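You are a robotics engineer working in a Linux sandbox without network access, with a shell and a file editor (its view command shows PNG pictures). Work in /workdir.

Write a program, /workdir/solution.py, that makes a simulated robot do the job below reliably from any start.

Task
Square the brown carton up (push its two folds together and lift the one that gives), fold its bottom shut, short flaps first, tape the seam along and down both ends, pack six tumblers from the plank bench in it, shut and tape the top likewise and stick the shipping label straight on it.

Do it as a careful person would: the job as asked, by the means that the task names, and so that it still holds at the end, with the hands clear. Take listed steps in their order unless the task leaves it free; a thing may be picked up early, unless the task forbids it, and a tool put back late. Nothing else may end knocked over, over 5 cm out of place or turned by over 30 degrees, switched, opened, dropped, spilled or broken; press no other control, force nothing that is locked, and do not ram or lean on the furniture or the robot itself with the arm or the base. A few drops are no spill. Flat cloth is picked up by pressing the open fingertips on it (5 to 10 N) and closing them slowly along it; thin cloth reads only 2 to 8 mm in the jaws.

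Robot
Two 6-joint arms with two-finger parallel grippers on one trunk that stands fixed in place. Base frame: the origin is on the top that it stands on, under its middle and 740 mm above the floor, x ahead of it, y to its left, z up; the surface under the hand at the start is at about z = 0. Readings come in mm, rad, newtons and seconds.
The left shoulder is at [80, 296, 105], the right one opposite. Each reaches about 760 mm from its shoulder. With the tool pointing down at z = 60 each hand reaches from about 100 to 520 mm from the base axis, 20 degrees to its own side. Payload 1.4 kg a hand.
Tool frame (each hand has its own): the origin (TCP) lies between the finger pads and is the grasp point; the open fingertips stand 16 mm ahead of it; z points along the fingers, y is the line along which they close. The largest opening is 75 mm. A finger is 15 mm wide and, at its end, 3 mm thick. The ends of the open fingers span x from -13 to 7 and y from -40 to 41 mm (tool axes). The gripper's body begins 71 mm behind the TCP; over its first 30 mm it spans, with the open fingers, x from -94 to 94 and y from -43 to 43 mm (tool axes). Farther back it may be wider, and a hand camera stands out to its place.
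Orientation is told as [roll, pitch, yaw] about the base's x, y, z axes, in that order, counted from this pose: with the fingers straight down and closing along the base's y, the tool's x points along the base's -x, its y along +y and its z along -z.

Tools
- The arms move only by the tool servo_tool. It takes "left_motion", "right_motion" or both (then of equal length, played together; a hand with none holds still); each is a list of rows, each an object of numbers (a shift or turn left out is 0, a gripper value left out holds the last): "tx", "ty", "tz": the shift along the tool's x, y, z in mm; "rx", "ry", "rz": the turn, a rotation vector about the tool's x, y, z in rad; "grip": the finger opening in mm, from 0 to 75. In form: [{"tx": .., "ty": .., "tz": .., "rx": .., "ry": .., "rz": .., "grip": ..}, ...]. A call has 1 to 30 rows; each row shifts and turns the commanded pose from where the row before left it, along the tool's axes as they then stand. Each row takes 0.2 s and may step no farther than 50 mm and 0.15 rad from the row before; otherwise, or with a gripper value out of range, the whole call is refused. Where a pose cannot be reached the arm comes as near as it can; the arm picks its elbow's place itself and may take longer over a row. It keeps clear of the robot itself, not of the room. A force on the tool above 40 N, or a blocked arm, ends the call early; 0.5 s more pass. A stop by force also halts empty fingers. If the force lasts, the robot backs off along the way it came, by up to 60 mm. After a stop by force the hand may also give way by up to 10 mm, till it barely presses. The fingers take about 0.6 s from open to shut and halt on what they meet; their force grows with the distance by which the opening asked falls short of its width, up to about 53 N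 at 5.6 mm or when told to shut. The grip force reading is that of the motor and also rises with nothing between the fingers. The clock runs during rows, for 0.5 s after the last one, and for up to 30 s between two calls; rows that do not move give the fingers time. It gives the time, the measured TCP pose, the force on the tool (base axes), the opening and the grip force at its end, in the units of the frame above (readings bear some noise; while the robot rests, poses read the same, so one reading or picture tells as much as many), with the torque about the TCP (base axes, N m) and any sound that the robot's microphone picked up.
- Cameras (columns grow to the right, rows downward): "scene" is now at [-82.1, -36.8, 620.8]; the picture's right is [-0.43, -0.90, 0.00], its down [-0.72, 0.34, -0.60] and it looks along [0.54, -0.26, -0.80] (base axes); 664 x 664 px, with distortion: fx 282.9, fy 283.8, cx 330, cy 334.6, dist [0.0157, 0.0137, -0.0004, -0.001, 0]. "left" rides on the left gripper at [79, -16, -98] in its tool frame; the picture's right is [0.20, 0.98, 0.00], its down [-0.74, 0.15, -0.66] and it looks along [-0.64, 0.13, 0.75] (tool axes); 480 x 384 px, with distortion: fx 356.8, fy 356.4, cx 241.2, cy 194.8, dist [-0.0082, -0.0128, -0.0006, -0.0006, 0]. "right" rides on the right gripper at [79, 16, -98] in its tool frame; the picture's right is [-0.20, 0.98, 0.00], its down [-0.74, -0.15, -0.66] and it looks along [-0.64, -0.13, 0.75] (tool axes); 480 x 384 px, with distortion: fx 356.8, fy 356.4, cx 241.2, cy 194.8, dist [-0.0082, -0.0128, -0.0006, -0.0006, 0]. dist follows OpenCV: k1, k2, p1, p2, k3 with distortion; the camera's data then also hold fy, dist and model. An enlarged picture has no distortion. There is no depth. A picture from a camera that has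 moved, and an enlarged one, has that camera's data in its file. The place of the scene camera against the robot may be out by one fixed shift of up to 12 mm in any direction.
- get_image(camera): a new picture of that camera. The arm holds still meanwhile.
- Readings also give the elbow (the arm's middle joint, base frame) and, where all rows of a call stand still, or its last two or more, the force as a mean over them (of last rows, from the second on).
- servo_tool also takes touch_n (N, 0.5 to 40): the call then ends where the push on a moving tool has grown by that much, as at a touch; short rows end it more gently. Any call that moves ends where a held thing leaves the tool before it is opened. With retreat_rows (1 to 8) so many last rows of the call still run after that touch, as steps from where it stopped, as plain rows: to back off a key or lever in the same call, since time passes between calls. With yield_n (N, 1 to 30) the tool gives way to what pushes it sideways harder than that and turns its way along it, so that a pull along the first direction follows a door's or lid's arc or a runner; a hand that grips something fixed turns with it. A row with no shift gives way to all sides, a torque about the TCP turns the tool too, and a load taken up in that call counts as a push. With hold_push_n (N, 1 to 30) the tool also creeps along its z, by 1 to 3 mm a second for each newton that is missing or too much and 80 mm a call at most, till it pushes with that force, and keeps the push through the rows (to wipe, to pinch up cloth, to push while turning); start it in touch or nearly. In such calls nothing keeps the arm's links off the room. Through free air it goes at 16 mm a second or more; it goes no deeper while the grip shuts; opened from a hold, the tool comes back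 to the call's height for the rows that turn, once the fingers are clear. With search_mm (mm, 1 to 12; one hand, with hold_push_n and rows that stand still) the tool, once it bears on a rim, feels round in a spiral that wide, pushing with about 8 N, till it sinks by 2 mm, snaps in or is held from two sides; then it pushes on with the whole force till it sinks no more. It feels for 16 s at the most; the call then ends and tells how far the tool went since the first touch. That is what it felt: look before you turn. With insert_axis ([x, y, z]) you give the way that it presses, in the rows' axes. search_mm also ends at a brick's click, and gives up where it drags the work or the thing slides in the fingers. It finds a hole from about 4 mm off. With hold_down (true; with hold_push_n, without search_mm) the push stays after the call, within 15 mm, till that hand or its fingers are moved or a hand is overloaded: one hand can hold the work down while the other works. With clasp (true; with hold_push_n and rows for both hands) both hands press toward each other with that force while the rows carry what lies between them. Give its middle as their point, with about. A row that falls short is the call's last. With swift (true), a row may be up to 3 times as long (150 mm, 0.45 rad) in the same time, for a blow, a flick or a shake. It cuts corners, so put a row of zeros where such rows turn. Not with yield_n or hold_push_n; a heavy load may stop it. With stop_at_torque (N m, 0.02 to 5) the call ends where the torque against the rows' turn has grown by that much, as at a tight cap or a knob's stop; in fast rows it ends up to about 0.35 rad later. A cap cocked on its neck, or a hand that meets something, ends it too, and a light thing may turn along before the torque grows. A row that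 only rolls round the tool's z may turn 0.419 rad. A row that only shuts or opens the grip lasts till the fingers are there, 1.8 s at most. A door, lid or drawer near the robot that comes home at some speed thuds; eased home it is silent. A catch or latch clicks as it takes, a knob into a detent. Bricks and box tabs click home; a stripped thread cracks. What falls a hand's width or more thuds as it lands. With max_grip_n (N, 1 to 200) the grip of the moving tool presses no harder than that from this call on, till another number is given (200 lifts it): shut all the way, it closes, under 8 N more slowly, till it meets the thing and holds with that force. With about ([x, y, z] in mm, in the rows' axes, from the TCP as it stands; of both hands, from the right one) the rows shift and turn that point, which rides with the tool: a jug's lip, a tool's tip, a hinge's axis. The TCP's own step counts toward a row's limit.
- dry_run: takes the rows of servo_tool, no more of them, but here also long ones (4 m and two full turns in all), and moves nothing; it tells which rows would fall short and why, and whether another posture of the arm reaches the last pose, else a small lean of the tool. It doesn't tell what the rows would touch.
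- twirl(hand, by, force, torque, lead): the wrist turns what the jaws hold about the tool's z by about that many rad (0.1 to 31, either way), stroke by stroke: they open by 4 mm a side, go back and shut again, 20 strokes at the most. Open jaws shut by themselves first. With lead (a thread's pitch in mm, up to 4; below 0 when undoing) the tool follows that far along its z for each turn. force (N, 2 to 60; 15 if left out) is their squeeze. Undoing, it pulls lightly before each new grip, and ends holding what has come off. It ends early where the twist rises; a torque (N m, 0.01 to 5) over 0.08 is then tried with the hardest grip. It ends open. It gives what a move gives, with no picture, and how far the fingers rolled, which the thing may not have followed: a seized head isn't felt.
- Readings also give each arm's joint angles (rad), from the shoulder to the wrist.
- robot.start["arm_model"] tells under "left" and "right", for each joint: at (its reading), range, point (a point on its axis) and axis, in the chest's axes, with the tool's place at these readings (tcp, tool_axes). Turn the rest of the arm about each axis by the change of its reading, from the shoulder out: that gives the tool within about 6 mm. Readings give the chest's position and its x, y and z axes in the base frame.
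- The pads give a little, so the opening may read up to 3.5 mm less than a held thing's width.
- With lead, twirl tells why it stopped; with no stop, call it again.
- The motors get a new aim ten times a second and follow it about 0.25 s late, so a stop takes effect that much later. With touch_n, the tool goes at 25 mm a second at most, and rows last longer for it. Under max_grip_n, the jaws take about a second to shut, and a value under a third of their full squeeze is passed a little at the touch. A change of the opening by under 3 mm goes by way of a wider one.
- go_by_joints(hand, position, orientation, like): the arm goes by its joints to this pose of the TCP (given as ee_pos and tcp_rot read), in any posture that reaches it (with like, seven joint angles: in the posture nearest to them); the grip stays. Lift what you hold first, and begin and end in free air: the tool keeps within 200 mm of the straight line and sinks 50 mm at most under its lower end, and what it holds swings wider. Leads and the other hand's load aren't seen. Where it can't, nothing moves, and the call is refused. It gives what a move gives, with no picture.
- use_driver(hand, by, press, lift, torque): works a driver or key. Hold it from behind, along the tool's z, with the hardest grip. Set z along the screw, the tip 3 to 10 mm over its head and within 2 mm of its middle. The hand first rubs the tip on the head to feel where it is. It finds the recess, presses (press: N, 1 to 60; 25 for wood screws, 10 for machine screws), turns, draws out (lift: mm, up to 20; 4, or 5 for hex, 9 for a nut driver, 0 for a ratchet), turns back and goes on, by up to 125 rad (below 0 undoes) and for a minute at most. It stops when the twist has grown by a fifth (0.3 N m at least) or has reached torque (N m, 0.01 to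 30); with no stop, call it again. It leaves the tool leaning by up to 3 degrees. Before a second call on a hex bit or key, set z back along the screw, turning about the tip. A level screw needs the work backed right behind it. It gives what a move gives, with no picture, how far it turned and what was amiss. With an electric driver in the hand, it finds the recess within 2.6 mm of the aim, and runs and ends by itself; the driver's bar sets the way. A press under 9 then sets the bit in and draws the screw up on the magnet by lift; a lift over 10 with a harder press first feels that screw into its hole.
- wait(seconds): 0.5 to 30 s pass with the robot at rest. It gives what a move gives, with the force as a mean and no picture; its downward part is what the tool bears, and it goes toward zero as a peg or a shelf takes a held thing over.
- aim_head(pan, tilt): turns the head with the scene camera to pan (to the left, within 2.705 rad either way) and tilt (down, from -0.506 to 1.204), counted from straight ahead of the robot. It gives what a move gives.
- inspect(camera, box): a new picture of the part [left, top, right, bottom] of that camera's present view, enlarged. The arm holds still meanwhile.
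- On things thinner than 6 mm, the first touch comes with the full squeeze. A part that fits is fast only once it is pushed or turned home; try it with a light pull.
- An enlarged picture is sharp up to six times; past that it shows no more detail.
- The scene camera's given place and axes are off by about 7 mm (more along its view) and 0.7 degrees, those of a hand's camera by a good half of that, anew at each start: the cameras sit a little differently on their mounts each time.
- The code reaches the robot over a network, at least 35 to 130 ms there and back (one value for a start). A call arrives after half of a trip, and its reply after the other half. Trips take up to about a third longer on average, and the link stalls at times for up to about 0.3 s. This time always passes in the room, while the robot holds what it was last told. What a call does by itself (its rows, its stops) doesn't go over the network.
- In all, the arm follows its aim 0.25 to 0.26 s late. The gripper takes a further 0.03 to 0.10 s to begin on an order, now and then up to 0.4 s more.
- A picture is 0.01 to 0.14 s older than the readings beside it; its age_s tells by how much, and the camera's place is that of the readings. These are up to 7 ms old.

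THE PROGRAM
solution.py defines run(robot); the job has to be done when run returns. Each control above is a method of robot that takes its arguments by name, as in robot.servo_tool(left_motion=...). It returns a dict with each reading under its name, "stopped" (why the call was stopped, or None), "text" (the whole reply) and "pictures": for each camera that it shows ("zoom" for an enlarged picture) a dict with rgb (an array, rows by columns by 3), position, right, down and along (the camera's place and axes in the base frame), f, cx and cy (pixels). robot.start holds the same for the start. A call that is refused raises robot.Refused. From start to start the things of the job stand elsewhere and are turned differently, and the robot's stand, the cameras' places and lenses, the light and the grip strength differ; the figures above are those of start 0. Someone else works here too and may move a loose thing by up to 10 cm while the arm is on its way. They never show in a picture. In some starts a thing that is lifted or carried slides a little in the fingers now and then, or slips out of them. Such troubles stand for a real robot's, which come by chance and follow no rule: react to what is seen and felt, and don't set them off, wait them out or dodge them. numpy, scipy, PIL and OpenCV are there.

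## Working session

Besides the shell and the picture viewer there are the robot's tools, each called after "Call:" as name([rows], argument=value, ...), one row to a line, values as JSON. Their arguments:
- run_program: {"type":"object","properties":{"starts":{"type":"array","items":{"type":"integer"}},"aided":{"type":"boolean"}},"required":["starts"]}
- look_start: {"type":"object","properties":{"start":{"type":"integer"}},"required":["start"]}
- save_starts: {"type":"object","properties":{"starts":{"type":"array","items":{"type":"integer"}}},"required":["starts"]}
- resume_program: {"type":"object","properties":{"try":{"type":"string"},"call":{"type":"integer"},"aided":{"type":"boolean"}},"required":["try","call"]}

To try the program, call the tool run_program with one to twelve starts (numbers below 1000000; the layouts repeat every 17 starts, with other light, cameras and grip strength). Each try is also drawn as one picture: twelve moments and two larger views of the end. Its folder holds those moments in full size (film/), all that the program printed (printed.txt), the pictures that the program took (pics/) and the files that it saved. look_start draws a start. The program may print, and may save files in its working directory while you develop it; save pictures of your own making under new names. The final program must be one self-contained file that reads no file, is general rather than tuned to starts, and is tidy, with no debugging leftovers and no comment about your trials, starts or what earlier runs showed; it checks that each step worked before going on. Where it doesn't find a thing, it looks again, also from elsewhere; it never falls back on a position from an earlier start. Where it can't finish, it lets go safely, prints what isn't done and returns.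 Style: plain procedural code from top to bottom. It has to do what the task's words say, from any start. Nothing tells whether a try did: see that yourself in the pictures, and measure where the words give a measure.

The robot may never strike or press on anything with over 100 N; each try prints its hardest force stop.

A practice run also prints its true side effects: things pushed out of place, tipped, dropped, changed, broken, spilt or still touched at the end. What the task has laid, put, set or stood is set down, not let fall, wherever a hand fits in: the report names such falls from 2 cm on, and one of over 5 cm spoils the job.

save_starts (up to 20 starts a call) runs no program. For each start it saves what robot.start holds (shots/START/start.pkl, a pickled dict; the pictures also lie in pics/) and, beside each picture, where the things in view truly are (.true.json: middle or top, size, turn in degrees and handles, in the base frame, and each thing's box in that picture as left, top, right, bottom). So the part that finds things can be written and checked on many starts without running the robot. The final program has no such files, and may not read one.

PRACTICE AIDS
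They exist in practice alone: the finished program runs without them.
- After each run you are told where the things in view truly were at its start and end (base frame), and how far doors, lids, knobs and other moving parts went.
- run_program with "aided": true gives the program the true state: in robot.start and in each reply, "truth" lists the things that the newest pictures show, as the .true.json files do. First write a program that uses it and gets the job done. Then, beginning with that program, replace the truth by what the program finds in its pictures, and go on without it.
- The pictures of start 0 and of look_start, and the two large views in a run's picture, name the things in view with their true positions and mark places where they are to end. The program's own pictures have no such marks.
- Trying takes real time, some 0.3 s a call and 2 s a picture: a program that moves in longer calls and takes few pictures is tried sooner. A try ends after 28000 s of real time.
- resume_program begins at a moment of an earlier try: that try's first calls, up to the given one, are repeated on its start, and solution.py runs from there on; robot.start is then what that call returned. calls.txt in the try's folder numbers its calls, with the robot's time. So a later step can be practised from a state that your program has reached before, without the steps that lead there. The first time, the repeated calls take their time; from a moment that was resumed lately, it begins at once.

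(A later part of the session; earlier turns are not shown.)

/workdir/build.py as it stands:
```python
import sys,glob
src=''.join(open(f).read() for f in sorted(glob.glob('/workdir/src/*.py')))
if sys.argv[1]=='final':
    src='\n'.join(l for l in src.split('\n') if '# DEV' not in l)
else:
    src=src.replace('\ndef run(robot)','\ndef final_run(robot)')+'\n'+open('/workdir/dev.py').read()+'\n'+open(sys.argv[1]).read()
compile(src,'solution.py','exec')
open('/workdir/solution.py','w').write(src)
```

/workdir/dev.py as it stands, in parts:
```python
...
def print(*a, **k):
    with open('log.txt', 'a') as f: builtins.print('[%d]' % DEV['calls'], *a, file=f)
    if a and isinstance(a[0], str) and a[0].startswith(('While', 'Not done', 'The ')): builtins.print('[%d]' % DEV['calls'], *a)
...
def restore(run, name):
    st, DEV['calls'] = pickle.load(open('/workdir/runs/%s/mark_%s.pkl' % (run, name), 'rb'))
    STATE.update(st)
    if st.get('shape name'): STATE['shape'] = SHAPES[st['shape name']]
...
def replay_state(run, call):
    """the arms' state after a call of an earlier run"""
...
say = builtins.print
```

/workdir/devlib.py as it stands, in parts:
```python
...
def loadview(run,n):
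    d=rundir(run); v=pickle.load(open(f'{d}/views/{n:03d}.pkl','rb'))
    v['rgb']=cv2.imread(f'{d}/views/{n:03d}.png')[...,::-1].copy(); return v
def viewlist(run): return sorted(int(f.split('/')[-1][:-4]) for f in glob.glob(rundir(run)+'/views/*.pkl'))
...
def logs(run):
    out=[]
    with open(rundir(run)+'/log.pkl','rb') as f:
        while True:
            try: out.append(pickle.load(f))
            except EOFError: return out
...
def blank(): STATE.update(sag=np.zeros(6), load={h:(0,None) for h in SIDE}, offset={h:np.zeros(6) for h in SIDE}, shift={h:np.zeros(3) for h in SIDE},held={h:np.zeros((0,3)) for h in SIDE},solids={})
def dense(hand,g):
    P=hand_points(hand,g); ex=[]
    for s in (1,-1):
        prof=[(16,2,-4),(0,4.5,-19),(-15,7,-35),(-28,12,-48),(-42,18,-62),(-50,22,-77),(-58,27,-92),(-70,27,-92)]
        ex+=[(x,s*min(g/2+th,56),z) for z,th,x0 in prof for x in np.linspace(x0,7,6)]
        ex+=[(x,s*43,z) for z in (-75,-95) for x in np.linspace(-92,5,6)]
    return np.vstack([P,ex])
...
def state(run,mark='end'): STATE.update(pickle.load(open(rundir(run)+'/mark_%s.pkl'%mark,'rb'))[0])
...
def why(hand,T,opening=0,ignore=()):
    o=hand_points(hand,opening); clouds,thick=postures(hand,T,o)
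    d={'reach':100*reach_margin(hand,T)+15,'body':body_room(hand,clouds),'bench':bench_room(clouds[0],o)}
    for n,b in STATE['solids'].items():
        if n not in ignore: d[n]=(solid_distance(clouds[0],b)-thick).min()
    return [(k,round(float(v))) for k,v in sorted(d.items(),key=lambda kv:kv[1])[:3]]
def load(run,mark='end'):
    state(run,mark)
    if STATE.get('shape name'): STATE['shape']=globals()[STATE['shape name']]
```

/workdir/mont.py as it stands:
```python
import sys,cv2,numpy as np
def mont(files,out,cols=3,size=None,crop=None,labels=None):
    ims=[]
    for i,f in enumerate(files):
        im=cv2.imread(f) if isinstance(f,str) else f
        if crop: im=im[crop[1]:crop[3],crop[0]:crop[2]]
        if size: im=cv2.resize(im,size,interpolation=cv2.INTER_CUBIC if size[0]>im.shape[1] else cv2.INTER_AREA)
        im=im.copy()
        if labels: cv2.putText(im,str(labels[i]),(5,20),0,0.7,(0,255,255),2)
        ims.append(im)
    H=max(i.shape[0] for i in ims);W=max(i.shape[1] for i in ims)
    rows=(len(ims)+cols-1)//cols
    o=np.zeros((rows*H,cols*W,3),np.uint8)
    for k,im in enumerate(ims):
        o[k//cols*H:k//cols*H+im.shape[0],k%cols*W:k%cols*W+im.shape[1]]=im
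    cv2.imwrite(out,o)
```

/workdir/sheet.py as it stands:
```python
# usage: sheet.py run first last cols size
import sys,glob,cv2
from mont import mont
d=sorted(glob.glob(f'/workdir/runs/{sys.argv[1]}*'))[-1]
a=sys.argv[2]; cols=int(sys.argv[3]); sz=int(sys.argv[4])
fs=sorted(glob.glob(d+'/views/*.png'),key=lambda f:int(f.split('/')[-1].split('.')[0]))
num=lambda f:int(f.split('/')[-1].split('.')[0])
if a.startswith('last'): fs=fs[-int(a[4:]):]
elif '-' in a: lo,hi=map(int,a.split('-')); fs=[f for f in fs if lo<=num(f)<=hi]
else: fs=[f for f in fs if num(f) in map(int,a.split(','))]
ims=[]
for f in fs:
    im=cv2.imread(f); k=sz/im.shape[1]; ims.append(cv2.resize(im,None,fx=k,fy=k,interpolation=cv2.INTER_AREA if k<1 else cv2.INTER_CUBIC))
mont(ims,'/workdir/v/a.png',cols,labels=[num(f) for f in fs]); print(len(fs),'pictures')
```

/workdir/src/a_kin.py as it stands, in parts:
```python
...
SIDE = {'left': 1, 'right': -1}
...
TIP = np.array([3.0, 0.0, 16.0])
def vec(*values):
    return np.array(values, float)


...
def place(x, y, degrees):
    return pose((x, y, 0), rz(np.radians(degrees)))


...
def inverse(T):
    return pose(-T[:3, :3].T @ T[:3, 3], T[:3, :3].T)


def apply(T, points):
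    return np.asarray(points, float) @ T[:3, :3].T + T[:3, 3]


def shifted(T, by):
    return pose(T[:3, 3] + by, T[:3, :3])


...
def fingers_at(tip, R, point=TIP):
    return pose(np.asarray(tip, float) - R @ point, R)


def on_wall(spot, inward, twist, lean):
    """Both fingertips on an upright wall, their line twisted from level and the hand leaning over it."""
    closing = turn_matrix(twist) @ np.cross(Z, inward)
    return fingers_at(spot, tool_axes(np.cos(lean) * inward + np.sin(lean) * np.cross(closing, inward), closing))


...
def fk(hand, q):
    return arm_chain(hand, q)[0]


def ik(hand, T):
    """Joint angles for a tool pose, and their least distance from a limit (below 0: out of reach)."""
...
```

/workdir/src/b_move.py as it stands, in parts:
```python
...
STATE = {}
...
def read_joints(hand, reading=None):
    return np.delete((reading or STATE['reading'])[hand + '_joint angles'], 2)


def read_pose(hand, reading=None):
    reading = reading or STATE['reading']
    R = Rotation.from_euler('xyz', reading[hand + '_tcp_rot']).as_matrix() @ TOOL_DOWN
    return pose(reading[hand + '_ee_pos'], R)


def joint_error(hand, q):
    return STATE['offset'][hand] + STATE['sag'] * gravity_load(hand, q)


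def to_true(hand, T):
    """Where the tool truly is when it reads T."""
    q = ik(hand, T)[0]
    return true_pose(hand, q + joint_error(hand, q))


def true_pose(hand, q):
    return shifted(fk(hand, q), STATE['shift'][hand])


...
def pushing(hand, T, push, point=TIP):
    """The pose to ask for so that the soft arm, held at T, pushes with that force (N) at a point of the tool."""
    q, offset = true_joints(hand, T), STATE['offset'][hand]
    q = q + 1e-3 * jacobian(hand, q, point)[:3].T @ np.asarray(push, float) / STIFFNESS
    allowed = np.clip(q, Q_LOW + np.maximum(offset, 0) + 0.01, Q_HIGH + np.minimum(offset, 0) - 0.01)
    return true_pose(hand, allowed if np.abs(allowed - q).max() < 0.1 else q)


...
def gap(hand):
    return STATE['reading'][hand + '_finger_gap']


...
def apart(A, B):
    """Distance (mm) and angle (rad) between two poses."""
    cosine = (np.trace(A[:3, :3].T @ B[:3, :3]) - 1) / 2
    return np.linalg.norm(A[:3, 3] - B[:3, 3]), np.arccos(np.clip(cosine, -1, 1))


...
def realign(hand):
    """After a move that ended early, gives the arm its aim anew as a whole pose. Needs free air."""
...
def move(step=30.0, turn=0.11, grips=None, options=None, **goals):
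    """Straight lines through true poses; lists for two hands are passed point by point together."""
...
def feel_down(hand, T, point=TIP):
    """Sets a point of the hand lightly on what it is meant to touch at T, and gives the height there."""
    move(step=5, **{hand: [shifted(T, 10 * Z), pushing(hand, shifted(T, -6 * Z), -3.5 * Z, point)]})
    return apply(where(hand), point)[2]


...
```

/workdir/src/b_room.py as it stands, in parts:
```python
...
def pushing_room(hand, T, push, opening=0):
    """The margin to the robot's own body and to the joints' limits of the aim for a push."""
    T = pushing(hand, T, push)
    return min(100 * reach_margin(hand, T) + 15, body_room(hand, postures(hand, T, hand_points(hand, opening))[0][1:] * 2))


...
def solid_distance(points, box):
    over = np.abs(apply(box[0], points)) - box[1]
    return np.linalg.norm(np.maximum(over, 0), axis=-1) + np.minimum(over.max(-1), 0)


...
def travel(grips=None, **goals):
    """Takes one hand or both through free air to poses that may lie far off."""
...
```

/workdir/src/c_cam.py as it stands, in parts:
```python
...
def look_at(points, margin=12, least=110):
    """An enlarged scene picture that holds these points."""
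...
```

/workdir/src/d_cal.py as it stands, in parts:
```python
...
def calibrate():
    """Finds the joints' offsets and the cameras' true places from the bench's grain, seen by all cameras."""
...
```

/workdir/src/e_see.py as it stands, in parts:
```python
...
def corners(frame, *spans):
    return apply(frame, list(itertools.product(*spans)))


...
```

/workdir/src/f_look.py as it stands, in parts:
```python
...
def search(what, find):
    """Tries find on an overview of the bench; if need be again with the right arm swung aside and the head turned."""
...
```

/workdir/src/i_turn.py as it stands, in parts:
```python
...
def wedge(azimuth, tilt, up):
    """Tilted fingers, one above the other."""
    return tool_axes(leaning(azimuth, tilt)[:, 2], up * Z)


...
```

```bash
cd /workdir; cat > t.py <<'EOF'
from devlib import *
import re,collections
blank(); C=collections.defaultdict(list)
for d in sorted(glob.glob('runs/*/log.pkl')):
    r=d.split('/')[1]
    try: L=logs(r)
    except Exception: continue
    for i,(n,cmd,rd) in enumerate(L):
        s=rd.get('stopped')
        if s and 'blocked' in s:
            m=re.search(r'row (\d+) \((\w+) hand\).*?blocked ?(\(.*?\))?',s) or re.search(r'row (\d+)()(.*)',s)
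            h=m.group(2) or 'left'
            e=ik(h,cmd[h])[0]-read_joints(h,rd)
            C[m.group(3)].append((r,n,h[0],m.group(1),round(float(np.abs(e).max()),2),round(apart(cmd[h],read_pose(h,rd))[0])))
for k,v in C.items(): print(k,v)
# passing calls with the largest errors
P=[]
for d in sorted(glob.glob('runs/0[4-7]*/log.pkl')):
    r=d.split('/')[1]
    for n,cmd,rd in logs(r):
        if not rd.get('stopped'):
            for h in SIDE:
                e=np.abs(ik(h,cmd[h])[0]-read_joints(h,rd)); P.append((round(float(e.max()),2),int(e.argmax()),r,n,h[0]))
P.sort(reverse=True); seen=set()
print([p for p in P if not ((p[2],p[4]) in seen or seen.add((p[2],p[4])))][:16])
EOF
python3 t.py; python3 sheet.py 075_start0 227-228 2 660
```

```text
None [('024_start2', 129, 'r', '27', 0.38, 165), ('024_start2', 130, 'r', '26', 0.33, 153)]
(hand on something outside) [('060_start2', 122, 'l', '15', 0.28, 126), ('061_start4', 52, 'l', '27', 0.62, 252), ('061_start4', 61, 'l', '3', 0.34, 139), ('061_start4', 74, 'l', '10', 0.58, 237), ('062_start2', 127, 'l', '2', 0.3, 118), ('072_start0', 231, 'l', '25', 0.41, 156), ('072_start0', 275, 'l', '24', 0.4, 150), ('072_start9', 241, 'l', '25', 0.4, 154), ('072_start9', 282, 'l', '25', 0.41, 152), ('075_start0', 226, 'l', '19', 0.29, 113), ('075_start0', 316, 'l', '5', 0.4, 150), ('075_start2', 122, 'l', '30', 0.24, 101), ('075_start9', 229, 'l', '19', 0.27, 110), ('075_start9', 277, 'l', '19', 0.3, 109)]
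[(1.14, 0, '040_start2', 394, 'r'), (0.9, 2, '066_start0', 175, 'r'), (0.77, 4, '047_start2', 524, 'l'), (0.76, 4, '046_start2', 509, 'l'), (0.71, 2, '065_start0', 242, 'l'), (0.42, 3, '063_start2', 186, 'r'), (0.42, 3, '063_start0', 163, 'r'), (0.39, 0, '068_start0', 211, 'l'), (0.31, 3, '075_start2', 518, 'l'), (0.3, 3, '053_start2', 500, 'l'), (0.29, 4, '061_start4', 66, 'l'), (0.29, 3, '069_start0', 241, 'r'), (0.29, 3, '065_start0', 222, 'r'), (0.29, 3, '052_start2', 497, 'l'), (0.29, 3, '050_start2', 488, 'l'), (0.28, 3, '072_start9', 131, 'r')]
2 pictures
```

View /workdir/v/a.png

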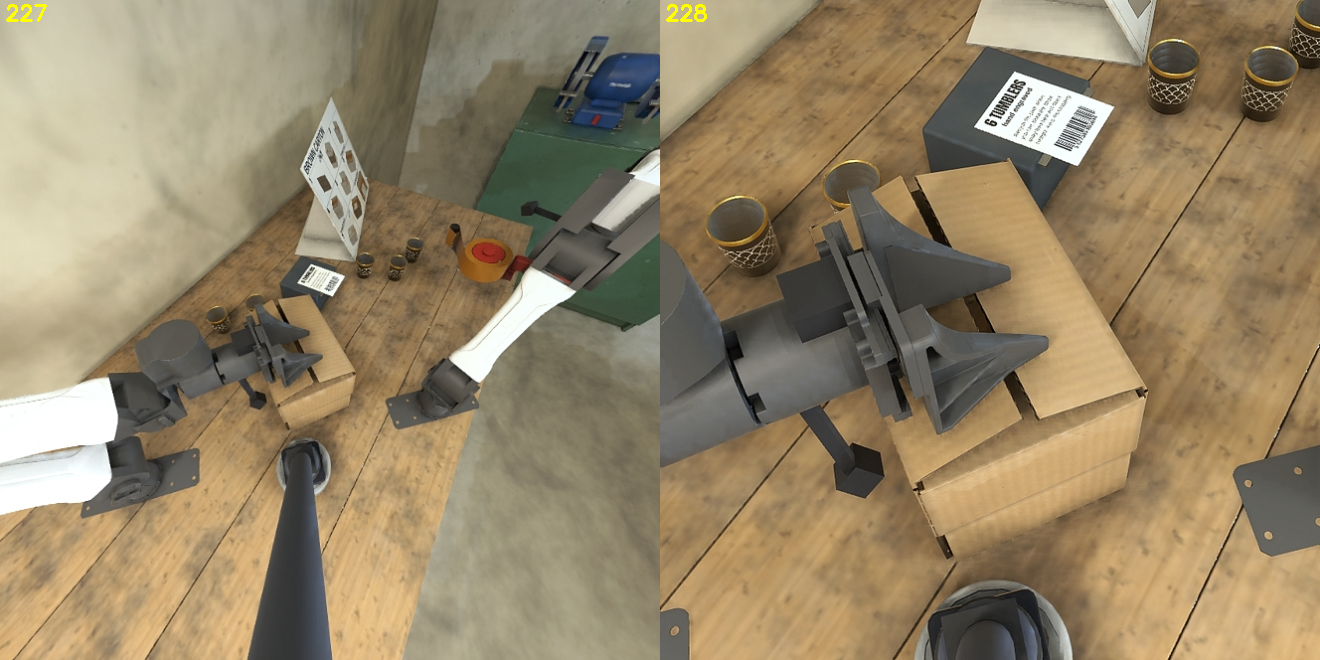

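```bash
cd /workdir; cat > t.py <<'EOF'
from devlib import *
P=[];B=[]
for d in sorted(glob.glob('runs/0[5-7]*/log.pkl')):
    r=d.split('/')[1]
    try: blank(); state(r)
    except Exception: continue
    L=logs(r)
    for i,(n,cmd,rd) in enumerate(L):
        for h in SIDE:
            if i and np.allclose(cmd[h],L[i-1][1][h]): continue
            q=read_joints(h,rd); qt=q+joint_error(h,q); e=ik(h,cmd[h])[0]-qt
            a=apart(cmd[h],true_pose(h,qt)); a0=apart(cmd[h],fk(h,qt))
            rec=(round(float(np.abs(e).max()),2),int(np.abs(e).argmax()),round(a[0]),round(a0[0]),round(float(a[1]),2),r[:3]+r[9:],n,h[0])
            if rd.get('stopped'):
                if 'blocked' in rd['stopped'] and h in rd['stopped']: B.append(rec)
            elif 'out of reach' not in rd['text'] and 'clear of' not in rd['text']: P.append(rec)
for key in (0,2,4):
    P.sort(key=lambda p:-p[key]); seen=set()
    print([p for p in P if not ((p[5],p[7]) in seen or seen.add((p[5],p[7])))][:14]); print()
print(B)
EOF
python3 t.py | sed "s/, /,/g; s/'//g"
```

```text
[(0.45,3,115,116,0.47,0630,163,r),(0.42,3,120,120,0.53,0562,569,l),(0.42,3,113,114,0.46,0632,186,r),(0.41,3,79,87,0.06,0660,163,r),(0.38,0,36,41,0.03,0680,211,l),(0.33,3,103,101,0.43,0650,222,r),(0.33,3,86,84,0.34,0690,241,r),(0.33,3,128,124,0.5,0729,131,r),(0.32,3,102,101,0.41,0622,125,l),(0.32,3,126,123,0.5,0759,131,r),(0.31,4,124,132,0.53,0614,66,l),(0.31,3,129,125,0.51,0639,198,r),(0.31,3,126,121,0.5,0749,154,r),(0.3,3,113,110,0.43,0632,122,l)]

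[(0.3,3,142,151,0.56,0614,70,l),(0.31,3,129,125,0.51,0639,198,r),(0.33,3,128,124,0.5,0729,131,r),(0.32,3,126,123,0.5,0759,131,r),(0.31,3,126,121,0.5,0749,154,r),(0.38,3,125,122,0.52,0562,574,l),(0.3,3,116,111,0.44,0742,146,l),(0.45,3,115,116,0.47,0630,163,r),(0.42,3,113,114,0.46,0632,186,r),(0.3,3,113,110,0.43,0632,122,l),(0.3,3,112,111,0.43,0722,122,l),(0.33,3,103,101,0.43,0650,222,r),(0.32,3,102,101,0.41,0622,125,l),(0.25,3,98,90,0.4,0552,559,l)]

[(0.3,3,142,151,0.56,0614,70,l),(0.39,3,122,121,0.53,0562,570,l),(0.31,3,129,125,0.51,0639,198,r),(0.33,3,128,124,0.5,0729,131,r),(0.32,3,126,123,0.5,0759,131,r),(0.31,3,126,121,0.5,0749,154,r),(0.45,3,115,116,0.47,0630,163,r),(0.42,3,113,114,0.46,0632,186,r),(0.3,3,116,111,0.44,0742,146,l),(0.3,3,113,110,0.43,0632,122,l),(0.3,3,112,111,0.43,0722,122,l),(0.33,3,103,101,0.43,0650,222,r),(0.32,3,102,101,0.41,0622,125,l),(0.25,3,98,90,0.4,0552,559,l)]

[(0.37,3,147,157,0.61,0602,122,l),(0.65,3,253,262,0.96,0614,52,l),(0.37,3,141,149,0.53,0614,61,l),(0.61,3,238,246,0.9,0614,74,l),(0.43,3,142,139,0.58,0622,127,l),(0.43,3,161,163,0.59,0720,231,l),(0.41,3,154,156,0.58,0720,275,l),(0.45,3,167,168,0.6,0729,241,l),(0.46,3,166,166,0.6,0729,282,l),(0.3,3,116,119,0.43,0750,226,l),(0.42,3,154,156,0.57,0750,316,l),(0.32,3,125,123,0.47,0752,122,l),(0.32,3,122,124,0.44,0759,229,l),(0.35,3,120,122,0.45,0759,277,l)]
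```

```bash
cd /workdir; cat > t.py <<'EOF'
from devlib import *
for r,calls,c in (('075_start2',(236,237,505,506),None),('075_start0',(315,),None)):
    load(r,'end'); L=logs(r)
    for n,cmd,rd in L:
        if n in calls:
            vs=[v for v in viewlist(r) if v<=n]; C=loadview(r,vs[-1])['carton']
            T=inverse(C)@to_true('left',read_pose('left',rd))
            print(r,n,'lean',round(np.arcsin(-T[2,2]),3),'roll',round(T[2,1],3),'tips',apply(T,[(7,25,16),(7,-25,16)]).round().tolist(),'body',apply(T,[(5,43,-71),(5,-43,-71)]).round().tolist())
load('075_start2','trouble1')
for n,cmd,rd in logs('075_start2'):
    if 119<=n<=122:
        for h in SIDE:
            T=to_true(h,read_pose(h,rd)); P=apply(inverse(STATE['label'])@T,dense(h,gap(h))); P0=dense(h,gap(h))
            body=P0[:,2]<-69
            print(n,h,apply(inverse(STATE['label'])@T,TIP).round(),T[:3,2].round(2),[(k,round(solid_distance(apply(T,P0[body]),b).min())) for k,b in STATE['solids'].items() if solid_distance(apply(T,P0[body]),b).min()<30],apply(T,P0[body])[:,2].min().round())
EOF
python3 t.py; ./o 075_start2 116 122
```

```text
075_start2 236 lean 0.113 roll -0.04 tips [[-11.0, -17.0, 159.0], [-61.0, -16.0, 161.0]] body [[9.0, 69.0, 170.0], [-77.0, 70.0, 173.0]]
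075_start2 237 lean 0.116 roll -0.061 tips [[-13.0, -16.0, 156.0], [-63.0, -15.0, 159.0]] body [[6.0, 70.0, 167.0], [-79.0, 71.0, 172.0]]
075_start2 505 lean 0.165 roll -0.041 tips [[-11.0, -18.0, 96.0], [-61.0, -17.0, 98.0]] body [[8.0, 68.0, 111.0], [-77.0, 69.0, 115.0]]
075_start2 506 lean 0.178 roll -0.061 tips [[-14.0, -17.0, 90.0], [-64.0, -16.0, 93.0]] body [[6.0, 68.0, 106.0], [-80.0, 70.0, 111.0]]
075_start0 315 lean 0.113 roll -0.008 tips [[-6.0, -15.0, 159.0], [-56.0, -15.0, 160.0]] body [[12.0, 71.0, 171.0], [-74.0, 71.0, 172.0]]
119 left [41. 85. 33.] [-0.01 -0.59 -0.81] [] 150.0
119 right [ 41. -86.  33.] [ 0.03  0.45 -0.89] [] 170.0
121 left [ 39.  74. -38.] [-0.02 -0.58 -0.81] [('tumbler 1', 22)] 79.0
121 right [ 40. -74. -40.] [ 0.02  0.45 -0.89] [] 97.0
122 left [ 94.  77. -42.] [ 0.03 -0.55 -0.83] [] 79.0
122 right [ 90. -74. -40.] [ 0.06  0.4  -0.91] [('leaflet', 13)] 103.0
/workdir/runs/075_start2
[118] slide feeder 14
[120] confirm label (np.float64(0.2500000000042167), np.float64(0.0))
[122] STOP ['stopped in row 30 (left hand): the arm was blocked (hand on something outside); the commanded pose is now the measured one']
[122] While making room: a move ended early: stopped in row 30 (left hand): the arm was blocked (hand on something outside); the commanded pose is now the measured one
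[122] ['make_room', 'slide_feeder', 'carry', 'move', 'play']
[122] MARK trouble1 clock 238.5 real 318 cpu 59
```

```bash
cd /workdir; cat > e.py <<'EOF'
def experiment(robot):
    calibrate()
    h='left'; point=vec(2,37.5,16)
    R=wedge(-1.2,1.0,-1)
    T=fingers_at((200,180,0),R,point)
    if apply(T,(2,-37.5,16))[2]<0: point=vec(2,-37.5,16); T=fingers_at((200,180,0),R,point)
    T=shifted(T,(60,100,0)) if False else T
    travel({h:75},left=shifted(T,60*Z))
    lv=feel_down(h,T,point); T=shifted(T,lv*Z)
    for kind in 'ABCDE':
        out=[]
        for F in (8,10,12,14,17,20):
            move(left=shifted(T,15*Z)); realign(h)
            P=lambda f,d=0*Z: shifted(pushing(h,T,-f*Z,point),d)
            try:
                if kind=='A': move(step=10,left=[T,P(F)])
                if kind=='B': move(step=10,left=[T,P(F),P(F),P(F),P(F)])
                if kind=='C': move(step=10,left=[T,P(F+1),P(F)])
                if kind=='D': move(step=10,left=[T,P(2)]); move(step=45,turn=0.14,left=P(F))
                if kind=='E':
                    move(step=10,left=[T,P(2)])
                    for f in np.arange(4,F+.1,1.0): move(step=20,left=P(f))
                q=read_joints(h); e=ik(h,STATE['command'][h])[0]-q
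                out.append('%d ok(%.2f,%d,%d)'%(F,np.abs(e).max(),apart(STATE['command'][h],read_pose(h))[0],STATE['reading']['left_force'][2]))
            except Trouble as t: out.append('%d %s'%(F,'BLOCK' if 'blocked' in str(t) else str(t)[:60]))
        say(kind,' '.join(out))
    move(left=shifted(T,60*Z))
EOF
python3 build.py e.py; cat > t.py <<'EOF'
from devlib import *
load('075_start0','survey')
R=wedge(-1.2,1.0,-1)
for p in (vec(2,37.5,16),vec(2,-37.5,16)):
    T=fingers_at((200,180,0),R,p); print(apply(T,[(2,37.5,16),(2,-37.5,16)]),why('left',T,75),pushing_room('left',T,-20*Z,75))
for x,y in ((300,150),(250,100),(300,100),(330,200)):
  for az in (-1.2,-.8,-.5):
    for up in (1,-1):
        p=vec(2,-37.5*up,16); T=fingers_at((x,y,0),wedge(az,1.0,up),p); print(x,y,az,up,why('left',T,75)[0],round(pushing_room('left',T,-20*Z,75)),end=' | ')
  print()
EOF
python3 t.py
```

```text
[[200.   180.     0.  ]
 [214.68 142.23  63.11]] [('body', -13), ('bench', 10), ('reach', 36)] -18.16536293942339
[[185.32 217.77 -63.11]
 [200.   180.     0.  ]] [('body', -57), ('bench', -53), ('reach', 34)] -65.61783452175503
300 150 -1.2 1 ('reach', 0) -2 | 300 150 -1.2 -1 ('bench', 10) 56 | 300 150 -0.8 1 ('bench', 10) -2 | 300 150 -0.8 -1 ('bench', 10) 25 | 300 150 -0.5 1 ('bench', 10) 7 | 300 150 -0.5 -1 ('bench', 10) 4 | 
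250 100 -1.2 1 ('bench', 10) -5 | 250 100 -1.2 -1 ('bench', 10) 33 | 250 100 -0.8 1 ('bench', 10) 4 | 250 100 -0.8 -1 ('bench', 10) 4 | 250 100 -0.5 1 ('bench', 10) 26 | 250 100 -0.5 -1 ('bench', 10) -29 | 
300 100 -1.2 1 ('bench', 10) 12 | 300 100 -1.2 -1 ('bench', 10) 52 | 300 100 -0.8 1 ('bench', 10) 12 | 300 100 -0.8 -1 ('bench', 10) 26 | 300 100 -0.5 1 ('bench', 10) 29 | 300 100 -0.5 -1 ('bench', 10) 8 | 
330 200 -1.2 1 ('reach', -39) -32 | 330 200 -1.2 -1 ('wall', -22) 67 | 330 200 -0.8 1 ('bench', 10) -2 | 330 200 -0.8 -1 ('bench', 10) 41 | 330 200 -0.5 1 ('bench', 10) 2 | 330 200 -0.5 -1 ('bench', 10) 21 | 
```

```bash
cd /workdir; sed -i 's/T=fingers_at((200,180,0),R,point)$/T=fingers_at((270,120,0),R,point)/; /if apply(T,(2,-37.5/d; /if False/d' e.py; python3 build.py e.py; head -8 e.py
```

```text
def experiment(robot):
    calibrate()
    h='left'; point=vec(2,37.5,16)
    R=wedge(-1.2,1.0,-1)
    T=fingers_at((270,120,0),R,point)
    travel({h:75},left=shifted(T,60*Z))
    lv=feel_down(h,T,point); T=shifted(T,lv*Z)
    for kind in 'ABCDE':
```

Call:
run_program(starts=[0])

```text
start 0: the program ran to its end; ended at 259 s after 181 calls; force stops 0; side effects: none; picture: runs/076_start0/film.png
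truly, at the start (base frame, mm): tumbler middle [315.0, -142.0, 29.0], turned -34.0 degrees; brown carton inside top [215.0, -459.0, 74.0], turned -48.0 degrees; tumbler middle [351.0, -256.0, 29.0], turned -64.0 degrees; tumbler middle [171.0, -127.0, 29.0], turned -77.0 degrees; tumbler middle [250.0, -197.0, 29.0], turned -54.0 degrees; tumbler middle [475.0, -276.0, 29.0], turned -133.0 degrees; tumbler middle [272.0, -50.0, 29.0], turned -69.0 degrees; shipping label middle [414.0, -134.0, 75.0], turned -40.0 degrees; brown carton front top flap middle [306.0, -379.0, 2.0], turned to 0.0 degrees (shut 90.0, open 0.0); brown carton left top flap middle [283.0, -359.0, 8.0], turned to 0.0 degrees (shut 90.0, open 0.0); label feeder middle [436.0, -109.0, 38.0], turned -40.0 degrees; brown carton back top flap middle [399.0, -483.0, 11.0], turned to 0.0 degrees (shut 90.0, open 0.0); brown carton left wall middle [225.0, -410.0, 8.0], turned to 2.0 degrees (shut 90.0, open 0.0); brown carton back wall middle [338.0, -537.0, 11.0], turned to 178.0 degrees (shut 90.0, open 0.0); brown carton left bottom flap middle [167.0, -462.0, 8.0], turned to 0.0 degrees (shut 90.0, open 0.0); brown carton front bottom flap middle [184.0, -487.0, 2.0], turned to 0.0 degrees (shut 90.0, open 0.0)
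truly, at the end (base frame, mm): brown carton middle [245.0, -433.0, 2.0], turned -48.0 degrees; tumbler middle [315.0, -142.0, 29.0], turned -34.0 degrees; brown carton inside top [215.0, -459.0, 74.0], turned -48.0 degrees; tumbler middle [351.0, -256.0, 29.0], turned -64.0 degrees; tumbler middle [171.0, -127.0, 29.0], turned -77.0 degrees; tumbler middle [250.0, -197.0, 29.0], turned -54.0 degrees; tumbler middle [475.0, -276.0, 29.0], turned -133.0 degrees; tumbler middle [272.0, -50.0, 29.0], turned -69.0 degrees; shipping label middle [414.0, -134.0, 75.0], turned -40.0 degrees; label feeder middle [436.0, -109.0, 38.0], turned -40.0 degrees
truly, parts that move: brown carton front top flap turns from 90 (shut) to 0 (open) degrees: 0 at the start, 0 to 0 on the way, 0 at the end; brown carton left top flap turns from 90 (shut) to 0 (open) degrees: 0 at the start, 0 to 0 on the way, 0 at the end; brown carton back top flap turns from 90 (shut) to 0 (open) degrees: 0 at the start, 0 to 0 on the way, 0 at the end; brown carton left wall turns from 90 (shut) to 0 (open) degrees: 2 at the start, 2 to 2 on the way, 2 at the end; brown carton back wall turns from 90 (shut) to 0 (open) degrees: 178 at the start, 178 to 178 on the way, 178 at the end; brown carton left bottom flap turns from 90 (shut) to 0 (open) degrees: 0 at the start, 0 to 0 on the way, 0 at the end; brown carton front bottom flap turns from 90 (shut) to 0 (open) degrees: 0 at the start, 0 to 0 on the way, 0 at the end
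A 8 ok(0.07,28,10) 10 ok(0.09,36,10) 12 ok(0.11,43,11) 14 ok(0.13,50,15) 17 ok(0.16,60,18) 20 ok(0.18,70,19)
B 8 ok(0.07,29,10) 10 ok(0.09,36,13) 12 ok(0.11,43,14) 14 ok(0.12,51,14) 17 ok(0.16,61,16) 20 ok(0.18,70,19)
C 8 ok(0.07,29,10) 10 ok(0.09,36,10) 12 ok(0.11,43,13) 14 ok(0.13,50,16) 17 ok(0.16,61,17) 20 ok(0.18,71,20)
D 8 ok(0.07,29,11) 10 ok(0.09,36,13) 12 ok(0.11,44,14) 14 ok(0.13,51,16) 17 ok(0.15,62,17) 20 ok(0.18,70,22)
E 8 ok(0.08,29,9) 10 ok(0.09,37,12) 12 ok(0.11,44,14) 14 ok(0.14,51,16) 17 ok(0.16,62,18) 20 ok(0.18,71,19)
calls 181 clock 259 real 266
```

```bash
cd /workdir; sed -i "s/    calibrate()/    restore('076_start0','end'); replay_state('076_start0',49)/; s/for F in (8,10,12,14,17,20)/for F in (22,25,28,31,34)/" e.py; python3 build.py e.py; sed -n '48,51p' runs/076_start0/calls.txt | cut -c1-80
```

```text
48 65.2 s get_image
49 70.1 s servo_tool
50 103.5 s servo_tool
51 107.5 s servo_tool
```

Call:
resume_program(try="076_start0", call=49, aided=true)

```text
start 0: the program ran to its end; ended at 293 s after 186 calls; force stops 3, the hardest at 44 N; side effects: none; picture: runs/077_start0/film.png
truly, at the start (base frame, mm): tumbler middle [315.0, -142.0, 29.0], turned -34.0 degrees; brown carton inside top [215.0, -459.0, 74.0], turned -48.0 degrees; tumbler middle [351.0, -256.0, 29.0], turned -64.0 degrees; tumbler middle [171.0, -127.0, 29.0], turned -77.0 degrees; tumbler middle [250.0, -197.0, 29.0], turned -54.0 degrees; tumbler middle [475.0, -276.0, 29.0], turned -133.0 degrees; tumbler middle [272.0, -50.0, 29.0], turned -69.0 degrees; shipping label middle [414.0, -134.0, 75.0], turned -40.0 degrees; brown carton front top flap middle [306.0, -379.0, 2.0], turned to 0.0 degrees (shut 90.0, open 0.0); brown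 carton left top flap middle [283.0, -359.0, 8.0], turned to 0.0 degrees (shut 90.0, open 0.0); label feeder middle [436.0, -109.0, 38.0], turned -40.0 degrees; brown carton back top flap middle [399.0, -483.0, 11.0], turned to 0.0 degrees (shut 90.0, open 0.0); brown carton left wall middle [225.0, -410.0, 8.0], turned to 2.0 degrees (shut 90.0, open 0.0); brown carton back wall middle [338.0, -537.0, 11.0], turned to 178.0 degrees (shut 90.0, open 0.0); brown carton left bottom flap middle [167.0, -462.0, 8.0], turned to 0.0 degrees (shut 90.0, open 0.0); brown carton front bottom flap middle [184.0, -487.0, 2.0], turned to 0.0 degrees (shut 90.0, open 0.0)
truly, at the end (base frame, mm): brown carton middle [245.0, -433.0, 2.0], turned -48.0 degrees; tumbler middle [315.0, -142.0, 29.0], turned -34.0 degrees; brown carton inside top [215.0, -459.0, 74.0], turned -48.0 degrees; tumbler middle [351.0, -256.0, 29.0], turned -64.0 degrees; tumbler middle [171.0, -127.0, 29.0], turned -77.0 degrees; tumbler middle [250.0, -197.0, 29.0], turned -54.0 degrees; tumbler middle [475.0, -276.0, 29.0], turned -133.0 degrees; tumbler middle [272.0, -50.0, 29.0], turned -69.0 degrees; shipping label middle [414.0, -134.0, 75.0], turned -40.0 degrees; label feeder middle [436.0, -109.0, 38.0], turned -40.0 degrees
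truly, parts that move: brown carton front top flap turns from 90 (shut) to 0 (open) degrees: 0 at the start, 0 to 0 on the way, 0 at the end; brown carton left top flap turns from 90 (shut) to 0 (open) degrees: 0 at the start, 0 to 0 on the way, 0 at the end; brown carton back top flap turns from 90 (shut) to 0 (open) degrees: 0 at the start, 0 to 0 on the way, 0 at the end; brown carton left wall turns from 90 (shut) to 0 (open) degrees: 2 at the start, 2 to 2 on the way, 2 at the end; brown carton back wall turns from 90 (shut) to 0 (open) degrees: 178 at the start, 178 to 178 on the way, 178 at the end; brown carton left bottom flap turns from 90 (shut) to 0 (open) degrees: 0 at the start, 0 to 0 on the way, 0 at the end; brown carton front bottom flap turns from 90 (shut) to 0 (open) degrees: 0 at the start, 0 to 0 on the way, 0 at the end
A 22 ok(0.20,75,21) 25 ok(0.22,86,24) 28 ok(0.25,97,28) 31 ok(0.27,108,32) 34 a move ended early: stopped in row 16 (left hand): the force
B 22 ok(0.20,76,21) 25 ok(0.23,85,24) 28 ok(0.26,96,28) 31 ok(0.28,107,32) 34 a move ended early: stopped in row 18 (left hand): the force
C 22 ok(0.20,75,19) 25 ok(0.23,84,22) 28 ok(0.26,95,26) 31 ok(0.28,106,32) 34 a move ended early: stopped in row 17 (left hand): the force
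D 22 ok(0.20,75,19) 25 ok(0.22,84,18) 28 ok(0.25,95,23) 31 ok(0.28,106,28) 34 ok(0.31,117,31)
E 22 ok(0.21,75,20) 25 ok(0.23,85,21) 28 ok(0.25,96,21) 31 ok(0.29,107,27) 34 ok(0.32,119,29)
calls 235 clock 293 real 254
```

```bash
cd /workdir; cat > e.py <<'EOF'
def experiment(robot):
    restore('076_start0','end'); replay_state('076_start0',49)
    h='left'
    F0=place(436,-109,-40)     # feeder middle; its x runs along its width here
    for lean,inside in ((0.3,15),(0.3,60)):
        d=F0[:3,0]
        T=on_wall(apply(F0,(-60+inside,15,75)),d,0*Z,lean)
        travel({h:50},left=shifted(T,50*Z)); point=vec(7,0,16)
        T=shifted(T,(feel_down(h,T,point)-apply(T,point)[2])*Z)
        out=[]
        for F in (7,9,11,13,15,17):
            move(left=shifted(T,15*Z)); realign(h)
            try:
                move(step=10,left=[T,pushing(h,T,-F*Z,point)])
                q=read_joints(h); e=ik(h,STATE['command'][h])[0]-q
                out.append('%d ok(%.2f,%d,%d)'%(F,np.abs(e).max(),apart(STATE['command'][h],read_pose(h))[0],STATE['reading']['left_force'][2]))
            except Trouble as t: out.append('%d %s'%(F,'BLOCK' if 'blocked' in str(t) else str(t)[:60]))
        say(lean,inside,' '.join(out)); look_at(corners(F0,(-200,100),(-100,100),(0,100)))
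        move(left=shifted(T,50*Z)); realign(h)
EOF
python3 build.py e.py
```

```text
(no output)
```

Call:
resume_program(try="076_start0", call=49, aided=true)

```text
start 0: the program ran to its end; ended at 156 s after 42 calls; force stops 0; side effects: none; picture: runs/078_start0/film.png
truly, at the start (base frame, mm): tumbler middle [315.0, -142.0, 29.0], turned -34.0 degrees; brown carton inside top [215.0, -459.0, 74.0], turned -48.0 degrees; tumbler middle [351.0, -256.0, 29.0], turned -64.0 degrees; tumbler middle [171.0, -127.0, 29.0], turned -77.0 degrees; tumbler middle [250.0, -197.0, 29.0], turned -54.0 degrees; tumbler middle [475.0, -276.0, 29.0], turned -133.0 degrees; tumbler middle [272.0, -50.0, 29.0], turned -69.0 degrees; shipping label middle [414.0, -134.0, 75.0], turned -40.0 degrees; brown carton front top flap middle [306.0, -379.0, 2.0], turned to 0.0 degrees (shut 90.0, open 0.0); brown carton left top flap middle [283.0, -359.0, 8.0], turned to 0.0 degrees (shut 90.0, open 0.0); label feeder middle [436.0, -109.0, 38.0], turned -40.0 degrees; brown carton back top flap middle [399.0, -483.0, 11.0], turned to 0.0 degrees (shut 90.0, open 0.0); brown carton left wall middle [225.0, -410.0, 8.0], turned to 2.0 degrees (shut 90.0, open 0.0); brown carton back wall middle [338.0, -537.0, 11.0], turned to 178.0 degrees (shut 90.0, open 0.0); brown carton left bottom flap middle [167.0, -462.0, 8.0], turned to 0.0 degrees (shut 90.0, open 0.0); brown carton front bottom flap middle [184.0, -487.0, 2.0], turned to 0.0 degrees (shut 90.0, open 0.0)
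truly, at the end (base frame, mm): brown carton middle [245.0, -433.0, 2.0], turned -48.0 degrees; tumbler middle [315.0, -142.0, 29.0], turned -34.0 degrees; brown carton inside top [215.0, -459.0, 74.0], turned -48.0 degrees; tumbler middle [351.0, -256.0, 29.0], turned -64.0 degrees; tumbler middle [171.0, -127.0, 29.0], turned -77.0 degrees; tumbler middle [250.0, -197.0, 29.0], turned -54.0 degrees; tumbler middle [475.0, -276.0, 29.0], turned -133.0 degrees; tumbler middle [272.0, -50.0, 29.0], turned -69.0 degrees; shipping label middle [414.0, -134.0, 75.0], turned -40.0 degrees; label feeder middle [436.0, -109.0, 38.0], turned -40.0 degrees; brown carton left top flap middle [283.0, -359.0, 8.0], turned to 0.0 degrees (shut 90.0, open 0.0); brown carton front top flap middle [306.0, -379.0, 2.0], turned to 0.0 degrees (shut 90.0, open 0.0); carton leaflet middle [759.0, -267.0, 133.0], turned -25.0 degrees; brown carton left wall middle [225.0, -410.0, 8.0], turned to 2.0 degrees (shut 90.0, open 0.0); brown carton back top flap middle [399.0, -483.0, 11.0], turned to 0.0 degrees (shut 90.0, open 0.0)
truly, parts that move: brown carton front top flap turns from 90 (shut) to 0 (open) degrees: 0 at the start, 0 to 0 on the way, 0 at the end; brown carton left top flap turns from 90 (shut) to 0 (open) degrees: 0 at the start, 0 to 0 on the way, 0 at the end; brown carton back top flap turns from 90 (shut) to 0 (open) degrees: 0 at the start, 0 to 0 on the way, 0 at the end; brown carton left wall turns from 90 (shut) to 0 (open) degrees: 2 at the start, 2 to 2 on the way, 2 at the end; brown carton back wall turns from 90 (shut) to 0 (open) degrees: 178 at the start, 178 to 178 on the way, 178 at the end; brown carton left bottom flap turns from 90 (shut) to 0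 (open) degrees: 0 at the start, 0 to 0 on the way, 0 at the end; brown carton front bottom flap turns from 90 (shut) to 0 (open) degrees: 0 at the start, 0 to 0 on the way, 0 at the end
0.3 15 7 ok(0.14,71,6) 9 ok(0.19,90,9) 11 BLOCK 13 BLOCK 15 BLOCK 17 BLOCK
0.3 60 7 BLOCK 9 BLOCK 11 BLOCK 13 BLOCK 15 BLOCK 17 BLOCK
calls 91 clock 156 real 105
```

```bash
cd /workdir; ls; wc -l src/*.py; cat e.py; ls runs | tail -8; ls runs/078_start0 runs/078_start0/views
```

```text
__pycache__
b
build.py
calib0.py
calib1.py
cam.py
dd
dev.py
dev_old.py
devlib.py
dry.py
dry_old.py
e.py
kin.py
layouts.pkl
mont.py
mot.py
o
pickcal.py
pics
plan.py
runs
sheet.py
shots
solution.py
src
src_old
start0
sub.py
t.py
t2.py
v
woods.pkl
   151 src/a_kin.py
   229 src/b_move.py
   179 src/b_room.py
   110 src/c_cam.py
    90 src/d_cal.py
   319 src/e_see.py
    75 src/e_see2.py
   182 src/f_look.py
   141 src/g_shift.py
   169 src/h_tumbler.py
   156 src/i_turn.py
   109 src/j_flaps.py
   207 src/k_tape.py
   113 src/l_label.py
   264 src/z_job.py
  2494 total
def experiment(robot):
    restore('076_start0','end'); replay_state('076_start0',49)
    h='left'
    F0=place(436,-109,-40)     # feeder middle; its x runs along its width here
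    for lean,inside in ((0.3,15),(0.3,60)):
        d=F0[:3,0]
        T=on_wall(apply(F0,(-60+inside,15,75)),d,0*Z,lean)
        travel({h:50},left=shifted(T,50*Z)); point=vec(7,0,16)
        T=shifted(T,(feel_down(h,T,point)-apply(T,point)[2])*Z)
        out=[]
        for F in (7,9,11,13,15,17):
            move(left=shifted(T,15*Z)); realign(h)
            try:
                move(step=10,left=[T,pushing(h,T,-F*Z,point)])
                q=read_joints(h); e=ik(h,STATE['command'][h])[0]-q
                out.append('%d ok(%.2f,%d,%d)'%(F,np.abs(e).max(),apart(STATE['command'][h],read_pose(h))[0],STATE['reading']['left_force'][2]))
            except Trouble as t: out.append('%d %s'%(F,'BLOCK' if 'blocked' in str(t) else str(t)[:60]))
        say(lean,inside,' '.join(out)); look_at(corners(F0,(-200,100),(-100,100),(0,100)))
        move(left=shifted(T,50*Z)); realign(h)
074_start4
074_start9
075_start0
075_start2
075_start9
076_start0
077_start0
078_start0
runs/078_start0:
calls.txt
film
film.png
log.pkl
log.txt
mark_end.pkl
pics
printed.txt
solution.py
views

runs/078_start0/views:
067.pkl
067.png
089.pkl
089.png
```

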